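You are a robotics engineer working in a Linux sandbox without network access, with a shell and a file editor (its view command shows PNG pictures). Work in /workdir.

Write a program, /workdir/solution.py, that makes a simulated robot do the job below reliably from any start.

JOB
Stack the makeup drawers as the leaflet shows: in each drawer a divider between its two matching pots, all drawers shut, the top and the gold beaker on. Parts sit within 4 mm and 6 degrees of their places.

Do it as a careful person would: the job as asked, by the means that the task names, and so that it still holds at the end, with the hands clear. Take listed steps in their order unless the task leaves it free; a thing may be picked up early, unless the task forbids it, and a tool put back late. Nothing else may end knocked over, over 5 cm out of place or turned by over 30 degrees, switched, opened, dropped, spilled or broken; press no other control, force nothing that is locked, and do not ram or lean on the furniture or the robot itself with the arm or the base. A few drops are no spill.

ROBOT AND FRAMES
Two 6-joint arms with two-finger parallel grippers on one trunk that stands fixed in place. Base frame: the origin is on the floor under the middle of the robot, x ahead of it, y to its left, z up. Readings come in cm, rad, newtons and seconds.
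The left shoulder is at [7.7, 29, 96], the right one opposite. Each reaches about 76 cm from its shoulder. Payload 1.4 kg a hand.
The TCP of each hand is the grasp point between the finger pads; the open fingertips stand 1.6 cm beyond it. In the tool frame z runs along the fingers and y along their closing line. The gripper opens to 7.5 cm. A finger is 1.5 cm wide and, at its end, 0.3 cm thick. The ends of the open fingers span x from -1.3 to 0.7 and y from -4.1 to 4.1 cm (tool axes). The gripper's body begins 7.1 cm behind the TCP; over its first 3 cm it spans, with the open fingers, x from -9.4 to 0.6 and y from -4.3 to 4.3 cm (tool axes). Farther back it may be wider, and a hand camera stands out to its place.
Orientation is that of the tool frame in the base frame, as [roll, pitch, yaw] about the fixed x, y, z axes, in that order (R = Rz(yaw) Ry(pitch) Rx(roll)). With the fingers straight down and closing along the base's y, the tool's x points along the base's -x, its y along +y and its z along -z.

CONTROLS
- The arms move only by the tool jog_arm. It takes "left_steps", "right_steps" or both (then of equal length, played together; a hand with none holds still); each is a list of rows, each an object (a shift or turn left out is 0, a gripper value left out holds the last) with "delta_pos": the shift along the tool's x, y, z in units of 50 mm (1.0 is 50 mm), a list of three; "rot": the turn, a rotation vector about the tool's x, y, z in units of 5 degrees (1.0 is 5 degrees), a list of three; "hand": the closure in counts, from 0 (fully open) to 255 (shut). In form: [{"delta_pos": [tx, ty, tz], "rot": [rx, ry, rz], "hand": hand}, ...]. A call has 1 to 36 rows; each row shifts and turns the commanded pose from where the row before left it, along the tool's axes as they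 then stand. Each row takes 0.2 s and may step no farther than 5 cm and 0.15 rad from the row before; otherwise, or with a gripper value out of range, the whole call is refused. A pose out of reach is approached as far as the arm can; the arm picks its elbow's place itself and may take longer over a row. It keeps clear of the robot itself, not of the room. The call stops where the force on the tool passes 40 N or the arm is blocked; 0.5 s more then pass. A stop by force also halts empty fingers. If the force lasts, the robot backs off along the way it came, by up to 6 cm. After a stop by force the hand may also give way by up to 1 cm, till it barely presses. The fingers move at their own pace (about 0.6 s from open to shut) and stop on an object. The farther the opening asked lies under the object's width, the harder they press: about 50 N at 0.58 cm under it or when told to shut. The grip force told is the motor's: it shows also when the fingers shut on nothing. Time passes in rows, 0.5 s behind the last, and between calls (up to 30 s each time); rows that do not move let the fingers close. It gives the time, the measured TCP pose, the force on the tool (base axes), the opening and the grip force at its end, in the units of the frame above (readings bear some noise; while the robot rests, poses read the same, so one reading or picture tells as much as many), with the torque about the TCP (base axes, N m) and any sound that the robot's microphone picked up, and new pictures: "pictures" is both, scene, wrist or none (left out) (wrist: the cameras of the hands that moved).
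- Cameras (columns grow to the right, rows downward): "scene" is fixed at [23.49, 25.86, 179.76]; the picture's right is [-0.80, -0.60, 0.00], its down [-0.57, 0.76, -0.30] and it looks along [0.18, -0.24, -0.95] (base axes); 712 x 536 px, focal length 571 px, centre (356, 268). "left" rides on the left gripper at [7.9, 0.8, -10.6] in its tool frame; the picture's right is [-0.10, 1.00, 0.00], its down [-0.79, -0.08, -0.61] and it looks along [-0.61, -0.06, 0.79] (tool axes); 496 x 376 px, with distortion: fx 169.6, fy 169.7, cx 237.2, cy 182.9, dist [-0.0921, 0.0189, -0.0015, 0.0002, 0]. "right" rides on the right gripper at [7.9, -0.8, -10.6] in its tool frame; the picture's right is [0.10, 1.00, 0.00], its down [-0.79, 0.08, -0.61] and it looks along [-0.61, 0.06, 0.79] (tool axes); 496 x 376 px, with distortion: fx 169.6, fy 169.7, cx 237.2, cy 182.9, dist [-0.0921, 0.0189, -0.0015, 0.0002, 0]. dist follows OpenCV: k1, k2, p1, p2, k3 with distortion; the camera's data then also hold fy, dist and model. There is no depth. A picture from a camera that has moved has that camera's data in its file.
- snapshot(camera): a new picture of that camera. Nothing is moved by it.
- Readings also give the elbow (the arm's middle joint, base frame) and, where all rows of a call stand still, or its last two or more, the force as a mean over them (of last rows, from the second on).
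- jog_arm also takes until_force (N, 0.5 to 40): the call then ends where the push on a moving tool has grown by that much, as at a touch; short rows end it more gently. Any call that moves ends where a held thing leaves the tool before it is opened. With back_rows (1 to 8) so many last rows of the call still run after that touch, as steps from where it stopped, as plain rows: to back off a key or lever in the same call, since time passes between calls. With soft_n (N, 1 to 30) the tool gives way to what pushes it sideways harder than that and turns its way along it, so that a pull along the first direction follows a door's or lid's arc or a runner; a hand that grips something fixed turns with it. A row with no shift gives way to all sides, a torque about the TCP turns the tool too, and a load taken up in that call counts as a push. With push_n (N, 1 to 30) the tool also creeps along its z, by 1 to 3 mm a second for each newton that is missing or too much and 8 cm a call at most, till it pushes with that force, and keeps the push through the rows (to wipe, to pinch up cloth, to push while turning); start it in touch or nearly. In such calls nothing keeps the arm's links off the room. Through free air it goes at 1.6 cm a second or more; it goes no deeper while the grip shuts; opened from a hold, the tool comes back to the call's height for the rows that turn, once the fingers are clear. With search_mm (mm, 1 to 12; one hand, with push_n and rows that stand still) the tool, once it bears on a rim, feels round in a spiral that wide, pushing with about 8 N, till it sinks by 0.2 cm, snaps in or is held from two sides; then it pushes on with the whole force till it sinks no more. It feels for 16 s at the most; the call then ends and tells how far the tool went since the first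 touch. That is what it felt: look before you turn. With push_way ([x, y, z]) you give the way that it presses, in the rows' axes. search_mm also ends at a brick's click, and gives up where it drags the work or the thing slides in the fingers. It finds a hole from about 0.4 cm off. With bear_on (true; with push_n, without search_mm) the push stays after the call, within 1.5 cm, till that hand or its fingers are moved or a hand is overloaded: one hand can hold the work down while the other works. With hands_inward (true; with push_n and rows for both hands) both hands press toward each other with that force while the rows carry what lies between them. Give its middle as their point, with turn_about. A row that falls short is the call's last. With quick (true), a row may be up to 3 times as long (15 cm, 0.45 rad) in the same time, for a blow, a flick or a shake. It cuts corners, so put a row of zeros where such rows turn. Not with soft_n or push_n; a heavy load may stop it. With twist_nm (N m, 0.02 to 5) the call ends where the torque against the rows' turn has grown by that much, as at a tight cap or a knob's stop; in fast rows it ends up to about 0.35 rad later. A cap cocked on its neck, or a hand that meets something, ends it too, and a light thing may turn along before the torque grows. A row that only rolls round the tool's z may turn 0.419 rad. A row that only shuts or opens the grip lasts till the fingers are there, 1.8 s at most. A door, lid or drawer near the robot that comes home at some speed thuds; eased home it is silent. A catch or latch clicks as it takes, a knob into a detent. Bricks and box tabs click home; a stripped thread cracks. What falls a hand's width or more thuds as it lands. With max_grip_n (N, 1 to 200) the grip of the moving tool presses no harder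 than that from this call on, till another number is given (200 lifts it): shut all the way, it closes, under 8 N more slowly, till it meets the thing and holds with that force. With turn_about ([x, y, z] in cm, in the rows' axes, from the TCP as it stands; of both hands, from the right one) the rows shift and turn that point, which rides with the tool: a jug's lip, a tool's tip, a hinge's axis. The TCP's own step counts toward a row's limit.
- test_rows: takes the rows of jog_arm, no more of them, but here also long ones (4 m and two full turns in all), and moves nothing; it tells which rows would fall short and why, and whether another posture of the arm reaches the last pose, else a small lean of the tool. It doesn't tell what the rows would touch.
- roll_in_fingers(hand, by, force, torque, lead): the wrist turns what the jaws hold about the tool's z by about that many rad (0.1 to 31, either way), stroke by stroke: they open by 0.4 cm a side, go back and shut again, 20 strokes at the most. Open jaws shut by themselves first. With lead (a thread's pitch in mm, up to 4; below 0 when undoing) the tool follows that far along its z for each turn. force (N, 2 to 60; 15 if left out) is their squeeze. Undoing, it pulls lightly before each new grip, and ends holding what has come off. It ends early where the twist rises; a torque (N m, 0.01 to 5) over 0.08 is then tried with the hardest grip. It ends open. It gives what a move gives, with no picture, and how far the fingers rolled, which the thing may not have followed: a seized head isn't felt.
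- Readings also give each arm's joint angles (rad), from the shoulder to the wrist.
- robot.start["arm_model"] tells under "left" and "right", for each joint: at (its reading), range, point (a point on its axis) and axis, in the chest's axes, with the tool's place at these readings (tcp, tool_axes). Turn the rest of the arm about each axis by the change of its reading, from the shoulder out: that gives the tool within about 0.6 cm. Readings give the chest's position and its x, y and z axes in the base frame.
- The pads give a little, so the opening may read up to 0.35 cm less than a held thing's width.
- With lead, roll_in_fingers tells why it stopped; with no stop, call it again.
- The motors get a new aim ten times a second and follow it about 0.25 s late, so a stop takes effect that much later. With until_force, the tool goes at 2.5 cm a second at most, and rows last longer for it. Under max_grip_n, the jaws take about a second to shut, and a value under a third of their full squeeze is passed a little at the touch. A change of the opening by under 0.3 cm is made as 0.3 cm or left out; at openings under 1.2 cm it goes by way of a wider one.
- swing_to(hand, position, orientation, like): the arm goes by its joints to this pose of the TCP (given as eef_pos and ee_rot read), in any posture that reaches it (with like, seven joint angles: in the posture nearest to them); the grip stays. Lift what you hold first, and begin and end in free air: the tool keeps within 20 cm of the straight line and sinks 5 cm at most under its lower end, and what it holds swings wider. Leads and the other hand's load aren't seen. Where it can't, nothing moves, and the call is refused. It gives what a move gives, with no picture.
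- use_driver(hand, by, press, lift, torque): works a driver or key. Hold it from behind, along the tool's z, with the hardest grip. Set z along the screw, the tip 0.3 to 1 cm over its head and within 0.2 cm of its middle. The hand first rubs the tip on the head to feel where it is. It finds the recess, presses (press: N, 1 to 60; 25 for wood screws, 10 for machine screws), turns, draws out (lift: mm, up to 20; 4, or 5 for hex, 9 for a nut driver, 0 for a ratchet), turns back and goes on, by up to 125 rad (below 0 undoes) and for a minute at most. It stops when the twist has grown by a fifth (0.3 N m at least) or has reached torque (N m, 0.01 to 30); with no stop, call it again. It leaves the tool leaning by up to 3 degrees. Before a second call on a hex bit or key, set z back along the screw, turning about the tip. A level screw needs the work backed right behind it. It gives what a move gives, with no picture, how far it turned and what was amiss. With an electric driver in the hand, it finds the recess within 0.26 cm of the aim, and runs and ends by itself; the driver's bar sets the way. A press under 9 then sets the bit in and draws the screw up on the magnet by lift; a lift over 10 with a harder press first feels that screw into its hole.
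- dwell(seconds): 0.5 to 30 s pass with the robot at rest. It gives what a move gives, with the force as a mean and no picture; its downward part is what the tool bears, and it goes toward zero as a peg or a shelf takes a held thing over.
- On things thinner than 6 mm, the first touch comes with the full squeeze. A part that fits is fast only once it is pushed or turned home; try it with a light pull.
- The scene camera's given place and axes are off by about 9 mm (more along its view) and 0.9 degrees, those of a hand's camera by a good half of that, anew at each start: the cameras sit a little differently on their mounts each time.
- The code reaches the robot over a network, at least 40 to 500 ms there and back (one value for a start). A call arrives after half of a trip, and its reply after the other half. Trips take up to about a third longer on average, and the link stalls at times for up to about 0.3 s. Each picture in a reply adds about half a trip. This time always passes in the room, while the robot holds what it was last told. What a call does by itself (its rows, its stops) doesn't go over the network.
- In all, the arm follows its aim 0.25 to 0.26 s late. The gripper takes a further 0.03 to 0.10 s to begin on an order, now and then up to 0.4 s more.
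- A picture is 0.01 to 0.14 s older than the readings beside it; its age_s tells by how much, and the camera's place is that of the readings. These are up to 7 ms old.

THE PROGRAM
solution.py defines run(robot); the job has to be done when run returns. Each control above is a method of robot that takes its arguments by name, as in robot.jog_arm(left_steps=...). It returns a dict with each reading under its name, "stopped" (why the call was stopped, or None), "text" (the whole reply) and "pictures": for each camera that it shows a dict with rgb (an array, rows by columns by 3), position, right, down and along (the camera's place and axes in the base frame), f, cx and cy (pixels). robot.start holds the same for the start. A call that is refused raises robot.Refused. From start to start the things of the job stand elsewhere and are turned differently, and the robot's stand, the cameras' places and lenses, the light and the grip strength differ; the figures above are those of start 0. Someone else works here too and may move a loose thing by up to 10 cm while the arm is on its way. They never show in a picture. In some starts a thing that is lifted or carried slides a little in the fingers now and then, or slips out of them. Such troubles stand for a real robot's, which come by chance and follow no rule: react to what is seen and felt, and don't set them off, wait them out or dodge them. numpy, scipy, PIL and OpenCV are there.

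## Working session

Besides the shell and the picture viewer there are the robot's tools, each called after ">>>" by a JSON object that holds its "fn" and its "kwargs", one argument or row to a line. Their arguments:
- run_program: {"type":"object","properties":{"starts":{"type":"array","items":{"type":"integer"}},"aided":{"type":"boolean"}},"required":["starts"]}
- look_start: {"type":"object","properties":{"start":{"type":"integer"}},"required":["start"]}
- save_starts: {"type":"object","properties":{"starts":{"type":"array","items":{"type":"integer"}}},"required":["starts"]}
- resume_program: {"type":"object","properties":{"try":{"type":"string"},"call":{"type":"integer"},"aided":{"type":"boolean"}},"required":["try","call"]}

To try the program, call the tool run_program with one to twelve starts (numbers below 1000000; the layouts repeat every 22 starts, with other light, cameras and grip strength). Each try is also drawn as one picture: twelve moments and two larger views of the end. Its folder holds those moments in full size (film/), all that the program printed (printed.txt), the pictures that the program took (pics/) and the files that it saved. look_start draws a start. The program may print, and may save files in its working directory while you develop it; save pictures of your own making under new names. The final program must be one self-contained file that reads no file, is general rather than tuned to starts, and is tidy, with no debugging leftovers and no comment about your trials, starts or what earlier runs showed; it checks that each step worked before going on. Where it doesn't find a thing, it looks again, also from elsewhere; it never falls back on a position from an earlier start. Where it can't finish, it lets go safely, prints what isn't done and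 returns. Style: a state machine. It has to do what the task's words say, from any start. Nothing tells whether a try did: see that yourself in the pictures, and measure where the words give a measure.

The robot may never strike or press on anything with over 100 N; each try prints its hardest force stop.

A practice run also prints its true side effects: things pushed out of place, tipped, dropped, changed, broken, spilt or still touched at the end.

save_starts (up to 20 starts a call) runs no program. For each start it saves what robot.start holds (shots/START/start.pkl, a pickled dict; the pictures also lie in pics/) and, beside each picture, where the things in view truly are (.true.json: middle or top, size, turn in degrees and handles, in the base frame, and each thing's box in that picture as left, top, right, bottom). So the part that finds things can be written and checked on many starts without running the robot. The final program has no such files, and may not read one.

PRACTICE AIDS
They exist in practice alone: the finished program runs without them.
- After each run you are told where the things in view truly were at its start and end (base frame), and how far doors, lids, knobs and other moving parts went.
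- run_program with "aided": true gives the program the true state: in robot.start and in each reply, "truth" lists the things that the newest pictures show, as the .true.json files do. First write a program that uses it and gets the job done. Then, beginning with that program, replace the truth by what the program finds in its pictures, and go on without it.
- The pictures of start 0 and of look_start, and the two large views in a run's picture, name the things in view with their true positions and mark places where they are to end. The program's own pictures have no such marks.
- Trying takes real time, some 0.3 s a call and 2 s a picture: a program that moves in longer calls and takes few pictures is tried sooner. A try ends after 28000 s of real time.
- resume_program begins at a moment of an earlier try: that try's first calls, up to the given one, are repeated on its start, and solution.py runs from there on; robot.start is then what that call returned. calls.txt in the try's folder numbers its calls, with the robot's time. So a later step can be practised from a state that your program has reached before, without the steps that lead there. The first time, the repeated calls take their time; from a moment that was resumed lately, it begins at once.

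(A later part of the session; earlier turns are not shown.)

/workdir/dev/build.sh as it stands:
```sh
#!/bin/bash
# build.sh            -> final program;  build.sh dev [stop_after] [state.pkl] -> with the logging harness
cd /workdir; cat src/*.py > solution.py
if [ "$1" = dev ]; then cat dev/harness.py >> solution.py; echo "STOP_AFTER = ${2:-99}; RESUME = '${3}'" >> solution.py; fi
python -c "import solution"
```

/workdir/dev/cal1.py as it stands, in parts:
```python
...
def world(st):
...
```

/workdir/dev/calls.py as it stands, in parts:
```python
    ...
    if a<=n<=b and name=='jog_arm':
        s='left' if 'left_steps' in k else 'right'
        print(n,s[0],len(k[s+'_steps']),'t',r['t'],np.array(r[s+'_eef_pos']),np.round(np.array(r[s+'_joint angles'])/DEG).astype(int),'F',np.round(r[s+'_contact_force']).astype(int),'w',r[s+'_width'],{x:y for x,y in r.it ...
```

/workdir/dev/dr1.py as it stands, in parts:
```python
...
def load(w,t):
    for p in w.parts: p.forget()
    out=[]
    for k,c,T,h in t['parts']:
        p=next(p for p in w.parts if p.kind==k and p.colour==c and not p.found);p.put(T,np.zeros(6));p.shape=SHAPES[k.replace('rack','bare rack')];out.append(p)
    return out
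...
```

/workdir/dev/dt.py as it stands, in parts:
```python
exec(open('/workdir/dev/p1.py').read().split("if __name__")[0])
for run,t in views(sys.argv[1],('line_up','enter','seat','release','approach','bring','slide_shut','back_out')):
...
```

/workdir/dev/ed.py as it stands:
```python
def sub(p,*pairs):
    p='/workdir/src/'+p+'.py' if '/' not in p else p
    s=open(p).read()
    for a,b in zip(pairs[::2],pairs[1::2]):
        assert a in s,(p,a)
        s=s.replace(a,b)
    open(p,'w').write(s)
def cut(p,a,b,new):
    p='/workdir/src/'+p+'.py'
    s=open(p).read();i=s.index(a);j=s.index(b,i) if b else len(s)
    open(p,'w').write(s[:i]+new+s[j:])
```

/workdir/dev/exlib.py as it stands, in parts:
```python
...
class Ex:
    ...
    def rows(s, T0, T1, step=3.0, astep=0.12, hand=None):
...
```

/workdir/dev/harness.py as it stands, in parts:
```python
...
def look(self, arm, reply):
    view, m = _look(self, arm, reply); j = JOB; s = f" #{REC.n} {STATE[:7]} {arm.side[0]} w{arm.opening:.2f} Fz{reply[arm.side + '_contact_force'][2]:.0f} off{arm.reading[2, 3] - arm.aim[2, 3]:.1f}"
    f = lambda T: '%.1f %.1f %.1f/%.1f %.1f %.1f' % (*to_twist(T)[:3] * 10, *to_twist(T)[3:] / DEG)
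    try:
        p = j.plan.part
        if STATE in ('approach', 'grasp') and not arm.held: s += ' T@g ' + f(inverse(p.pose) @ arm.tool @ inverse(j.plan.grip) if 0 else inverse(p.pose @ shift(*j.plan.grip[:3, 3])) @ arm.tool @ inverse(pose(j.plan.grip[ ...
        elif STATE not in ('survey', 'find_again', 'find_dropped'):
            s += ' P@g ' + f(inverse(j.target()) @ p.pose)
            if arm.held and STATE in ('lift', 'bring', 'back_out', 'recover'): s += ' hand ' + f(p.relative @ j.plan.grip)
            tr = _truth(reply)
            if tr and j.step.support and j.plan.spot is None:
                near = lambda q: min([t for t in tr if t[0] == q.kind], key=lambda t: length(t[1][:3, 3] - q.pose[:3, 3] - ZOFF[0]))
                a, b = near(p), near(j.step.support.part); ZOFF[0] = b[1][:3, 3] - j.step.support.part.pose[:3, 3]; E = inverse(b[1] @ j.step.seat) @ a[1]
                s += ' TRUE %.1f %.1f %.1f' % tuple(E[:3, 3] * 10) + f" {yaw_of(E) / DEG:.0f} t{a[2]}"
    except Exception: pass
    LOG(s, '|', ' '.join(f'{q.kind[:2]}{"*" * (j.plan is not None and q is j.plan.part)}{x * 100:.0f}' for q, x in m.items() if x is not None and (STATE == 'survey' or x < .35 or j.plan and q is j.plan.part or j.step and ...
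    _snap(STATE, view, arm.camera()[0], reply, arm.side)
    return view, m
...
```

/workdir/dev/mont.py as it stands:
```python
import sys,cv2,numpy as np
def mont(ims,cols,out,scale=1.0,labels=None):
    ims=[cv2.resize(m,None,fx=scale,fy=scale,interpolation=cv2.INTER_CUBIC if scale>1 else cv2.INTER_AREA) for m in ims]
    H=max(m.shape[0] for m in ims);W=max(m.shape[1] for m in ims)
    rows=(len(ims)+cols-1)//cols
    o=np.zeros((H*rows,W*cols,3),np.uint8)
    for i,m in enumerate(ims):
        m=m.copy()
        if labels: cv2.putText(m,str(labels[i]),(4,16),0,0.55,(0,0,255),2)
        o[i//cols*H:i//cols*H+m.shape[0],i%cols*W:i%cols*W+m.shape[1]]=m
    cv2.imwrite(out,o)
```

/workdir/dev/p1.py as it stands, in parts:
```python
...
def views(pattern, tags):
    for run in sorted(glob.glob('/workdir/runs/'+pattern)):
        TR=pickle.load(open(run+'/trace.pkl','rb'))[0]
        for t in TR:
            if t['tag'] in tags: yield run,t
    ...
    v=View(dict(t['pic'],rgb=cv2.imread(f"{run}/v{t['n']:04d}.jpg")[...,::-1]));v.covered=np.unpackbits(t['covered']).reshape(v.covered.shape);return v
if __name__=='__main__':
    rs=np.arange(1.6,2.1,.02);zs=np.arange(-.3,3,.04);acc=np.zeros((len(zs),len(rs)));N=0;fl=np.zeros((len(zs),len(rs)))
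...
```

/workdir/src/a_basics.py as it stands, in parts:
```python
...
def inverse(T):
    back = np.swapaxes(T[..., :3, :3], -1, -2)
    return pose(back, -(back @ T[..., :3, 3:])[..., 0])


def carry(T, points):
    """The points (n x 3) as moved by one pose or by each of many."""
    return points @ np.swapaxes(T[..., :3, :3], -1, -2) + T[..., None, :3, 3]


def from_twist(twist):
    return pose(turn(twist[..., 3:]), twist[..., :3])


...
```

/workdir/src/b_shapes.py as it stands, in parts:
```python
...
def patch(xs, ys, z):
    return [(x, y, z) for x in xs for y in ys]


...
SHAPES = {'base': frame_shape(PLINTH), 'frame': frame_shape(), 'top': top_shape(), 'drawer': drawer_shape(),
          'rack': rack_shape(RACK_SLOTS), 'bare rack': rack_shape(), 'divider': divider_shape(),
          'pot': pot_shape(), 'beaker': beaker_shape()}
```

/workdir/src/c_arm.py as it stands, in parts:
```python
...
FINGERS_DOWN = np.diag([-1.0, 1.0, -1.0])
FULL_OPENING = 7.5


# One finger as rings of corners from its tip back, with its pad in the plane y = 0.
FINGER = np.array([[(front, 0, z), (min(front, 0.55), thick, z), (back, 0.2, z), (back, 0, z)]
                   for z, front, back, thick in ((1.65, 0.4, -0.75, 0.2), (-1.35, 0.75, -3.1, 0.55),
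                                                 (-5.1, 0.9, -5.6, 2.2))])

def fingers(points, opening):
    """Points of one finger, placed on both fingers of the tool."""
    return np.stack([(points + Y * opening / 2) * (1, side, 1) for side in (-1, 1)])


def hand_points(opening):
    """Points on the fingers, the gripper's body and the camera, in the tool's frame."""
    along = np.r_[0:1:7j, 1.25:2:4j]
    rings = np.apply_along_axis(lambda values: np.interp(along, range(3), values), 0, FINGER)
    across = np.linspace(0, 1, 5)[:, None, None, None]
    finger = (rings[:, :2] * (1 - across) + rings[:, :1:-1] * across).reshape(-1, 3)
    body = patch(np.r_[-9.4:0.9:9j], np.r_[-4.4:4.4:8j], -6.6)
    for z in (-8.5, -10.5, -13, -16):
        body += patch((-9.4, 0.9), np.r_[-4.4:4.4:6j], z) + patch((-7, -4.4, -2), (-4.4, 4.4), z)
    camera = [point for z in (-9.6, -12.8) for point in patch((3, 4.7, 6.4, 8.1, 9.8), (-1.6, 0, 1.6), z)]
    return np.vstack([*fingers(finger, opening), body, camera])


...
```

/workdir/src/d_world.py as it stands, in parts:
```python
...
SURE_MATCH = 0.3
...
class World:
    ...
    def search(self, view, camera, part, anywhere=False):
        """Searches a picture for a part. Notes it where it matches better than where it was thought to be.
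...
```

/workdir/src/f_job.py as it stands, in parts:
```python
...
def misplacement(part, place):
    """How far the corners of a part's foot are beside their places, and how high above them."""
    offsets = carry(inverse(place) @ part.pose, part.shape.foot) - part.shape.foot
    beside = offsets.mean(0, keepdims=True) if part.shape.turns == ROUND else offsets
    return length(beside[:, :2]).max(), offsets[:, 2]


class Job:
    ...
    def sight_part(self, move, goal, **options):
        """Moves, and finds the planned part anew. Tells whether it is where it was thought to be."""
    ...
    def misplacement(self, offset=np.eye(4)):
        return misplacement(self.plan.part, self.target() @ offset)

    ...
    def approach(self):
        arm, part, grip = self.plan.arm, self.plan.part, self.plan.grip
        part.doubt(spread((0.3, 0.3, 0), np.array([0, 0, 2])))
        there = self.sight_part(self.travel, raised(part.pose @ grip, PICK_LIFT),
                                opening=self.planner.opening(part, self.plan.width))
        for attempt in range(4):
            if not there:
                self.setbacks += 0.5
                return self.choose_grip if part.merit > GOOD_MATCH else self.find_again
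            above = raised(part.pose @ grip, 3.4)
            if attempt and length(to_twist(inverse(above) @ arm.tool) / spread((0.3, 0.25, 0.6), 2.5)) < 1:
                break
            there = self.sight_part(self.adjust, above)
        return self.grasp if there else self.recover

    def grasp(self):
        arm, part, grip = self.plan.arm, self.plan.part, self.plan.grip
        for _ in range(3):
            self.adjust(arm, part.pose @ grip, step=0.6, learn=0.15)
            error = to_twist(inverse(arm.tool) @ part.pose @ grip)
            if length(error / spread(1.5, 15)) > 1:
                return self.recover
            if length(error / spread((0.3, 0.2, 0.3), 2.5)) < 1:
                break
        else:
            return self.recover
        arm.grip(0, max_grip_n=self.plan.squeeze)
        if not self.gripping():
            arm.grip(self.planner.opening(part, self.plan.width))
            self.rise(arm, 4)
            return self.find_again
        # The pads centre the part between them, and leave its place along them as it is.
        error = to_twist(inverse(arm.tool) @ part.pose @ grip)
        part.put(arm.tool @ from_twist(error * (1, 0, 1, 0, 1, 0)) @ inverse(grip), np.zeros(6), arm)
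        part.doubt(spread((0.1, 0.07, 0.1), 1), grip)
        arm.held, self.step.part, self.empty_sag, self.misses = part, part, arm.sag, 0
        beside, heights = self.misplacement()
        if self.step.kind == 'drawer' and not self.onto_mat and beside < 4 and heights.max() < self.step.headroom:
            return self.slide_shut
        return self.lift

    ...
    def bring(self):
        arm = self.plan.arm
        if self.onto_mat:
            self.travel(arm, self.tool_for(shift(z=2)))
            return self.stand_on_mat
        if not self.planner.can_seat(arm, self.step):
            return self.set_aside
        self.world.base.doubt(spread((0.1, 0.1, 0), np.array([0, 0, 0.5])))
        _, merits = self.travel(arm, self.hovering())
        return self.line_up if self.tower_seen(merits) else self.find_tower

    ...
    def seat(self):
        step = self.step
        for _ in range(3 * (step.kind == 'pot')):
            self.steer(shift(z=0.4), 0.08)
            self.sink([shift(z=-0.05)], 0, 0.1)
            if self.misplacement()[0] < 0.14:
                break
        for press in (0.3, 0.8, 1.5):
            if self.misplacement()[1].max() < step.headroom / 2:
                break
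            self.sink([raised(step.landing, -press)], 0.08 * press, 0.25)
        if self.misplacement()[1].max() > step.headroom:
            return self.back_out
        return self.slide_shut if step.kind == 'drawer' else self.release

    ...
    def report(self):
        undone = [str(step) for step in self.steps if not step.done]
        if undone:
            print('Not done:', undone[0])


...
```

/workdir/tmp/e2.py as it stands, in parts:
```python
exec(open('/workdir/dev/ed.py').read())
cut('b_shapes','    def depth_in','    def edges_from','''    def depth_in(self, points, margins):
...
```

```bash
cd /workdir; cat dev/lib.py | head -20; cat > dev/hull.py <<'E'
exec(open('/workdir/dev/p1.py').read().split("if __name__")[0])
import types
mod=sys.modules.setdefault('sol',types.ModuleType('sol'))
for k,v in list(globals().items()):
    if isinstance(v,type): setattr(mod,k,v)
def solid_points(S):
    out=[]
    for lo,hi in S.solids:
        xs,ys=[np.linspace(lo[i],hi[i],int((hi[i]-lo[i])/.3)+2) for i in(0,1)];out+=patch(xs,ys,hi[2])
    return np.array(out)
SP={k:solid_points(S) for k,S in SHAPES.items()};rows=[]
for run in sorted(sum([glob.glob('/workdir/runs/'+p) for p in sys.argv[1:]],[])):
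    st=sorted(glob.glob(run+'/state*.pkl'))
    if not st: continue
    J=pickle.load(open(st[-1],'rb'))[0];M={a.side:a.mount@from_twist(a.estimate.mean[a.mount_slot]) for a in J.world.arms}
    TR,C=pickle.load(open(run+'/trace.pkl','rb'));C={c[0]:c for c in C}
    for t in TR:
        if t['tag'] not in('grasp','seat','enter','stand_on_mat','slide_shut'): continue
        side='left' if 'left_steps' in C[t['n']][2] else 'right';rep=C[t['n']][3];tool=t['eye']@inverse(M[side]);w=rep[side+'_width']
        best=None
        for k,c,T,h in t['parts']:
            P=carry(inverse(tool)@T,SP[k]);P=P[(np.abs(P[:,1])>w/2)&(np.abs(P[:,1])<w/2+.2+np.clip(-P[:,2]*.3,0,2))&(P[:,2]<-1)&(P[:,2]>-7)&(P[:,0]<0)]
            if len(P):
                d=(P[:,0]-(-1.3+(P[:,2]-1.6)*8.1/8.7))*.73;i=d.argmax()
                if best is None or d[i]>best[0]: best=(d[i],P[i],k)
        if best and best[0]>-.6: rows.append((best[0],best[1],best[2],run[-12:],t['n'],t['tag'],rep[side+'_contact_force'][2],w))
rows.sort(key=lambda r:r[1][2])
for r in rows:
    if r[1][2]<-2.2: print('%.1f'%r[0],r[1].round(1),*r[2:])
print(np.percentile([r[0] for r in rows if r[1][2]>=-2.2],[50,90,99,100]),len(rows))
E
python dev/hull.py '019*' '015*' | head -50
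```

```text
import glob,pickle,sys,os,json,time
for _f in sorted(glob.glob('/workdir/src/*.py')): exec(compile(open(_f).read(),_f,'exec'))
sys.path.insert(0,'/workdir/dev')
from mont import mont
np.set_printoptions(precision=2,suppress=True,linewidth=220)
def truth_parts(things):
    out=[]
    for t in things:
        k=t['name'].split()[-1];c=t['centre']
        if k not in SHAPES: continue
        out.append((k,t['name'],pose(spin(Z,t['yaw']*DEG),c)@shift(0,.8 if k=='drawer' else 0,-t['size'][2]/2 if 0 else -dict(base=3.3,frame=2.7,top=1.9,drawer=1.8,divider=1.55,pot=1.35,beaker=3.5,rack=.6)[k]),t['tilt']))
    return out
def draw(w,view,eye,z=2,parts=None):
    im=cv2.resize(np.clip(view.image,0,255).astype(np.uint8)[...,::-1],None,fx=z,fy=z,interpolation=cv2.INTER_CUBIC)
    c=cv2.resize(view.covered,None,fx=z,fy=z,interpolation=0);im[cv2.morphologyEx(c,cv2.MORPH_GRADIENT,np.ones((2,2)))>0]=(255,0,255)
    for p in parts or w.known():
        s=w.in_sight(view,eye,p,p.pose,p.shape.points)
        for u in view.project(carry(inverse(eye)@p.pose,p.shape.points[s])): cv2.circle(im,tuple(np.round((u+.5)*z-.5).astype(int).tolist()),1,(0,0,255) if isinstance(p.holder,Arm) else (0,255,0),-1)
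    return im
def rigid(A,B):
-0.2 [-7.5  4.3 -4.7] frame 019_start143 149 grasp 5.9 5.42
-0.2 [-7.5  4.3 -4.7] frame 019_start143 148 grasp 3.1 5.42
-0.2 [-7.5  4.3 -4.7] frame 019_start143 150 grasp 5.4 5.42
-0.3 [-7.4  4.1 -4.5] frame 019_start140 150 grasp 8.1 5.45
-0.3 [-7.4  4.1 -4.5] frame 019_start140 149 grasp 6.8 5.45
-0.3 [-7.4  4.1 -4.5] frame 019_start140 148 grasp 6.2 5.45
-0.2 [-7.1  4.1 -4.4] frame 015_start120 175 grasp 5.7 5.4
-0.1 [-7.1  4.1 -4.4] frame 015_start120 174 grasp 7.5 5.4
-0.2 [-7.1 -3.5 -4.4] frame 015_start120 176 grasp 7.8 5.4
-0.1 [-6.1 -3.3 -3.5] beaker 015_start120 162 grasp 0.5 5.43
-0.3 [-6.4 -3.2 -3.5] beaker 019_start142 134 grasp 1.4 5.41
-0.1 [-6.1 -3.7 -3.4] beaker 019_start120 146 grasp 1.1 5.4
3.7 [-0.   0.6 -2.5] base 015_start130 25 stand_on_mat -1.0 1.18
3.7 [-0.   0.6 -2.5] base 015_start130 24 stand_on_mat -5.8 1.18
3.5 [-0.1 -0.3 -2.3] frame 019_start142 173 enter 2.1 0.54
3.5 [-0.1  0.3 -2.3] frame 019_start120 188 enter 1.9 0.53
[2.84 3.11 3.37 3.41] 154
```

```bash
cd /workdir; sed -e 's/(P\[:,2\]<-1)&(P\[:,2\]>-7)&(P\[:,0\]<0)/(P[:,2]<.6)\&(P[:,2]>-3.2)\&(P[:,0]<-.75+(P[:,2]-1.65)*.7)/; s/(-1.3+(P\[:,2\]-1.6)\*8.1\/8.7)/(-.75+(P[:,2]-1.65)*1.09)/; s/if r\[1\]\[2\]<-2.2: print/if r[0]>-.25: print/; s/rows.sort(key=lambda r:r\[1\]\[2\])/rows.sort(key=lambda r:-r[0])/; s/^print(np.perc.*//' dev/hull.py > dev/hull2.py; python dev/hull2.py '019*' '015*' | head -32
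```

```text
0.8 [-3.  -0.2 -1.4] drawer 015_start120 116 stand_on_mat 15.6 0.49
0.8 [-2.8  0.3 -1.1] base 019_start120 23 stand_on_mat -5.5 0.57
0.7 [-2.8  0.3 -1.1] base 019_start120 24 stand_on_mat -2.6 0.57
0.7 [-2.9 -0.3 -1.3] frame 019_start136 93 enter 3.7 0.55
0.7 [-2.6  0.2 -1. ] drawer 015_start120 143 slide_shut -0.5 0.23
0.7 [-2.7  0.2 -1. ] drawer 015_start120 142 seat 2.7 0.23
0.7 [-2.8  0.3 -1.2] base 015_start120 23 stand_on_mat -4.9 0.57
0.7 [-2.8  0.3 -1.2] base 015_start120 24 stand_on_mat -2.1 0.57
0.7 [-2.7 -0.6 -1. ] frame 015_start127 99 enter -0.6 1.16
0.7 [-2.7 -0.6 -1. ] frame 015_start127 95 enter 1.8 1.16
0.7 [-2.8  0.3 -1.1] base 019_start142 25 stand_on_mat -5.2 0.58
0.7 [-2.8  0.3 -1.1] base 019_start142 26 stand_on_mat -1.1 0.58
0.7 [-2.6  0.4 -0.9] frame 019_start139 166 stand_on_mat 8.4 0.55
0.7 [-2.5  0.7 -0.7] frame 015_start119 90 enter 2.7 1.17
0.7 [-2.6 -0.6 -0.9] frame 015_start132 196 enter -1.6 1.15
0.7 [-2.6  0.6 -0.9] frame 019_start142 94 enter 1.7 1.16
0.7 [-2.5  0.7 -0.7] frame 015_start119 94 enter 3.5 1.17
0.7 [-2.5  0.7 -0.7] frame 015_start119 97 enter 5.4 1.17
0.6 [-2.7  0.4 -0.9] drawer 015_start120 117 stand_on_mat 18.8 0.49
0.6 [-2.4  0.7 -0.6] frame 019_start136 167 seat 0.8 1.16
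0.6 [-2.3  0.1 -0.6] drawer 019_start139 102 seat 2.1 0.27
0.6 [-2.4  0.7 -0.6] frame 019_start136 166 enter 4.7 1.16
0.6 [-2.3 -0.2 -0.6] drawer 019_start143 198 slide_shut 0.1 0.24
0.6 [-2.4  0.6 -0.7] frame 015_start128 86 enter 5.8 1.17
0.6 [-2.3  0.1 -0.6] drawer 019_start139 101 enter -0.4 0.27
0.6 [-2.4  0.3 -0.7] frame 019_start126 94 enter 3.6 0.55
0.6 [-2.4  0.6 -0.7] frame 015_start128 91 enter 3.0 1.17
0.6 [-2.3  0.1 -0.6] drawer 019_start139 103 slide_shut 0.0 0.27
0.6 [-2.4  0.3 -0.7] base 019_start143 26 stand_on_mat -2.4 0.58
0.6 [-2.4  0.3 -0.7] base 019_start143 25 stand_on_mat -4.9 0.58
0.6 [-2.4  0.6 -0.7] frame 015_start128 95 enter 0.5 1.17
0.6 [-2.9  0.2 -1.1] drawer 015_start120 141 enter -0.2 0.23Traceback (most recent call last):
  File "/workdir/dev/hull2.py", line 29, in <module>
    if r[0]>-.25: print('%.1f'%r[0],r[1].round(1),*r[2:])
                  ~~~~~^^^^^^^^^^^^^^^^^^^^^^^^^^^^^^^^^^
BrokenPipeError: [Errno 32] Broken pipe
```

```bash
cd /workdir; sed -i "s/^            P=carry(inverse(tool)@T,SP\[k\]);/            if h or t['tag']=='grasp' and (np.abs(carry(inverse(T),tool[None,:3,3])[0,:2])<SHAPES[k].size[:2]+1).all(): continue\n&/; s/r\[0\]>-.25/r[0]>-.45/" dev/hull2.py; python dev/hull2.py '019*' '015*' 2>&1| head -20
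```

```text
0.5 [-3.6 -0.2 -1.6] frame 015_start120 143 slide_shut -0.5 0.23
0.5 [-3.6  0.3 -1.6] frame 015_start120 142 seat 2.7 0.23
-0.0 [-3.2  2.2 -0.6] divider 015_start111 145 seat 0.8 3.71
-0.0 [-3.8 -0.1 -1.1] frame 019_start143 197 seat 5.6 0.24
-0.1 [-3.9  0.2 -1.1] frame 019_start143 198 slide_shut 0.1 0.24
-0.1 [-3.8  0.5 -1. ] base 015_start120 37 seat 2.6 0.27
-0.1 [-3.4  2.2 -0.6] frame 015_start120 169 seat 1.0 3.69
-0.2 [-3.5 -2.2 -0.7] base 019_start133 67 seat 1.3 3.73
-0.2 [-3.1  2.1 -0.3] divider 015_start111 143 seat -1.1 3.71
-0.2 [-3.3 -1.9 -0.4] divider 015_start120 188 seat 1.4 3.72
-0.2 [-3.1  2.  -0.3] divider 015_start111 144 seat -1.1 3.71
-0.2 [-3.9  0.3 -0.9] base 015_start120 38 slide_shut -0.5 0.27
-0.3 [-3.  -2.  -0.1] divider 015_start111 142 seat 0.4 3.71
-0.3 [-3.7 -0.3 -0.7] base 019_start143 38 seat 2.2 0.24
-0.3 [-3.6  2.2 -0.6] base 019_start139 62 seat 1.9 3.72
-0.3 [-3.7 -2.1 -0.7] base 015_start111 66 seat 1.7 3.71
-0.3 [-3.7 -2.  -0.7] frame 019_start120 154 seat 2.1 3.72
-0.3 [-3.6  2.2 -0.6] frame 019_start139 136 seat 2.2 3.71
-0.3 [-3.6 -2.  -0.6] frame 019_start139 133 seat 1.5 3.71
-0.3 [-3.7 -0.4 -0.7] base 019_start143 39 slide_shut -0.2 0.24
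```

```bash
cd /workdir; python - <<'E'
exec(open('/workdir/dev/ed.py').read())
sub('c_arm',"""    along = np.r_[0:1:7j, 1.25:2:4j]
    rings = np.apply_along_axis(lambda values: np.interp(along, range(3), values), 0, FINGER)
""","""    along = np.r_[0:1:7j, 1.17:2:6j]
    rings = np.apply_along_axis(lambda values: np.interp(along, range(3), values), 0, FINGER + FINGER_WEB)
""","""

def fingers(points, opening):""","""# Behind each finger the room up to the gripper's body is kept free as well.
FINGER_WEB = np.array([[(0, 0, 0), (0, 0, 0), (-back, thick, 0), (-back, 0, 0)]
                       for back, thick in ((0, 0), (0.5, 0.2), (2.6, 1.8))])


def fingers(points, opening):""","""FULL_OPENING = 7.5


# One""","""FULL_OPENING = 7.5

# One""")
sub('f_job',"self.misplacement()[0] < 0.14","self.misplacement()[0] < 0.16")
E
cd dev; time python t6.py 2>&1 | tail -24 | cut -c1-200
```

```text
0 5s 3s [42. -2.] -90 
1 4s 3s [46.5 -4. ] -90 
2 4s 3s [42.  0.] -105 baR28:7>[57. -2.][48. -2.]
3 3s 3s [51. 18.] -165 diR28:26>[56. -6.][46.  2.]
4 4s 3s [43.5 -2. ] -105 
5 4s 3s [42. -2.] -90 baL37:8>[61. -0.][53. -2.]
6 4s 3s [45. -2.] -105 baR37:9>[61. -3.][48. -2.]
7 5s 3s [30. -6.] -90 
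8 4s 4s [39. -2.] -90 baL46:8>[58. -5.][53. -2.]
9 4s 3s [45. -2.] -105 
10 4s 3s [ 43.5 -10. ] -165 frL55:8 drL19:7>[52.  7.][53.  8.]
11 4s 3s [39.  8.] -105 
12 4s 3s [45. -6.] -90 frL46:11>[68. 11.][48. 12.]
13 4s 3s [46.5 -2. ] -105 
14 4s 2s [46.5 -2. ] -105 
15 4s 3s [46.5 -8. ] -75 toL55:7
16 5s 3s [40.5 -2. ] 0 frR55:6
17 4s 3s [45. -6.] -90 
18 5s 3s [39. -6.] -90 
19 4s 3s [42. -2.] -90 
20 5s 3s [45. -2.] -165 
21 5s 3s [45. -2.] -90 
real	2m40.173s
user	2m39.224s
sys	0m0.860s
```

```bash
cd /workdir; python - <<'E'
exec(open('/workdir/dev/ed.py').read())
sub('f_job',"""        for attempt in range(4):
            if not there:
                self.setbacks += 0.5""","""        clearest = part.merit
        for attempt in range(4):
            if not there:
                self.setbacks += 0.5""",
"""            there = self.sight_part(self.adjust, above)
        return self.grasp if there else self.recover
""","""            there = self.sight_part(self.adjust, above)
            clearest = max(clearest, part.merit)
        if clearest < SURE_MATCH:
            self.planner.failed_picks[arm].append(self.plan.origin @ grip)
            return self.find_again
        return self.grasp if there else self.recover
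""","print('Not done:', undone[0])","print('Not done:', ', '.join(undone))")
E
dev/build.sh dev
```

```text
(no output)
```

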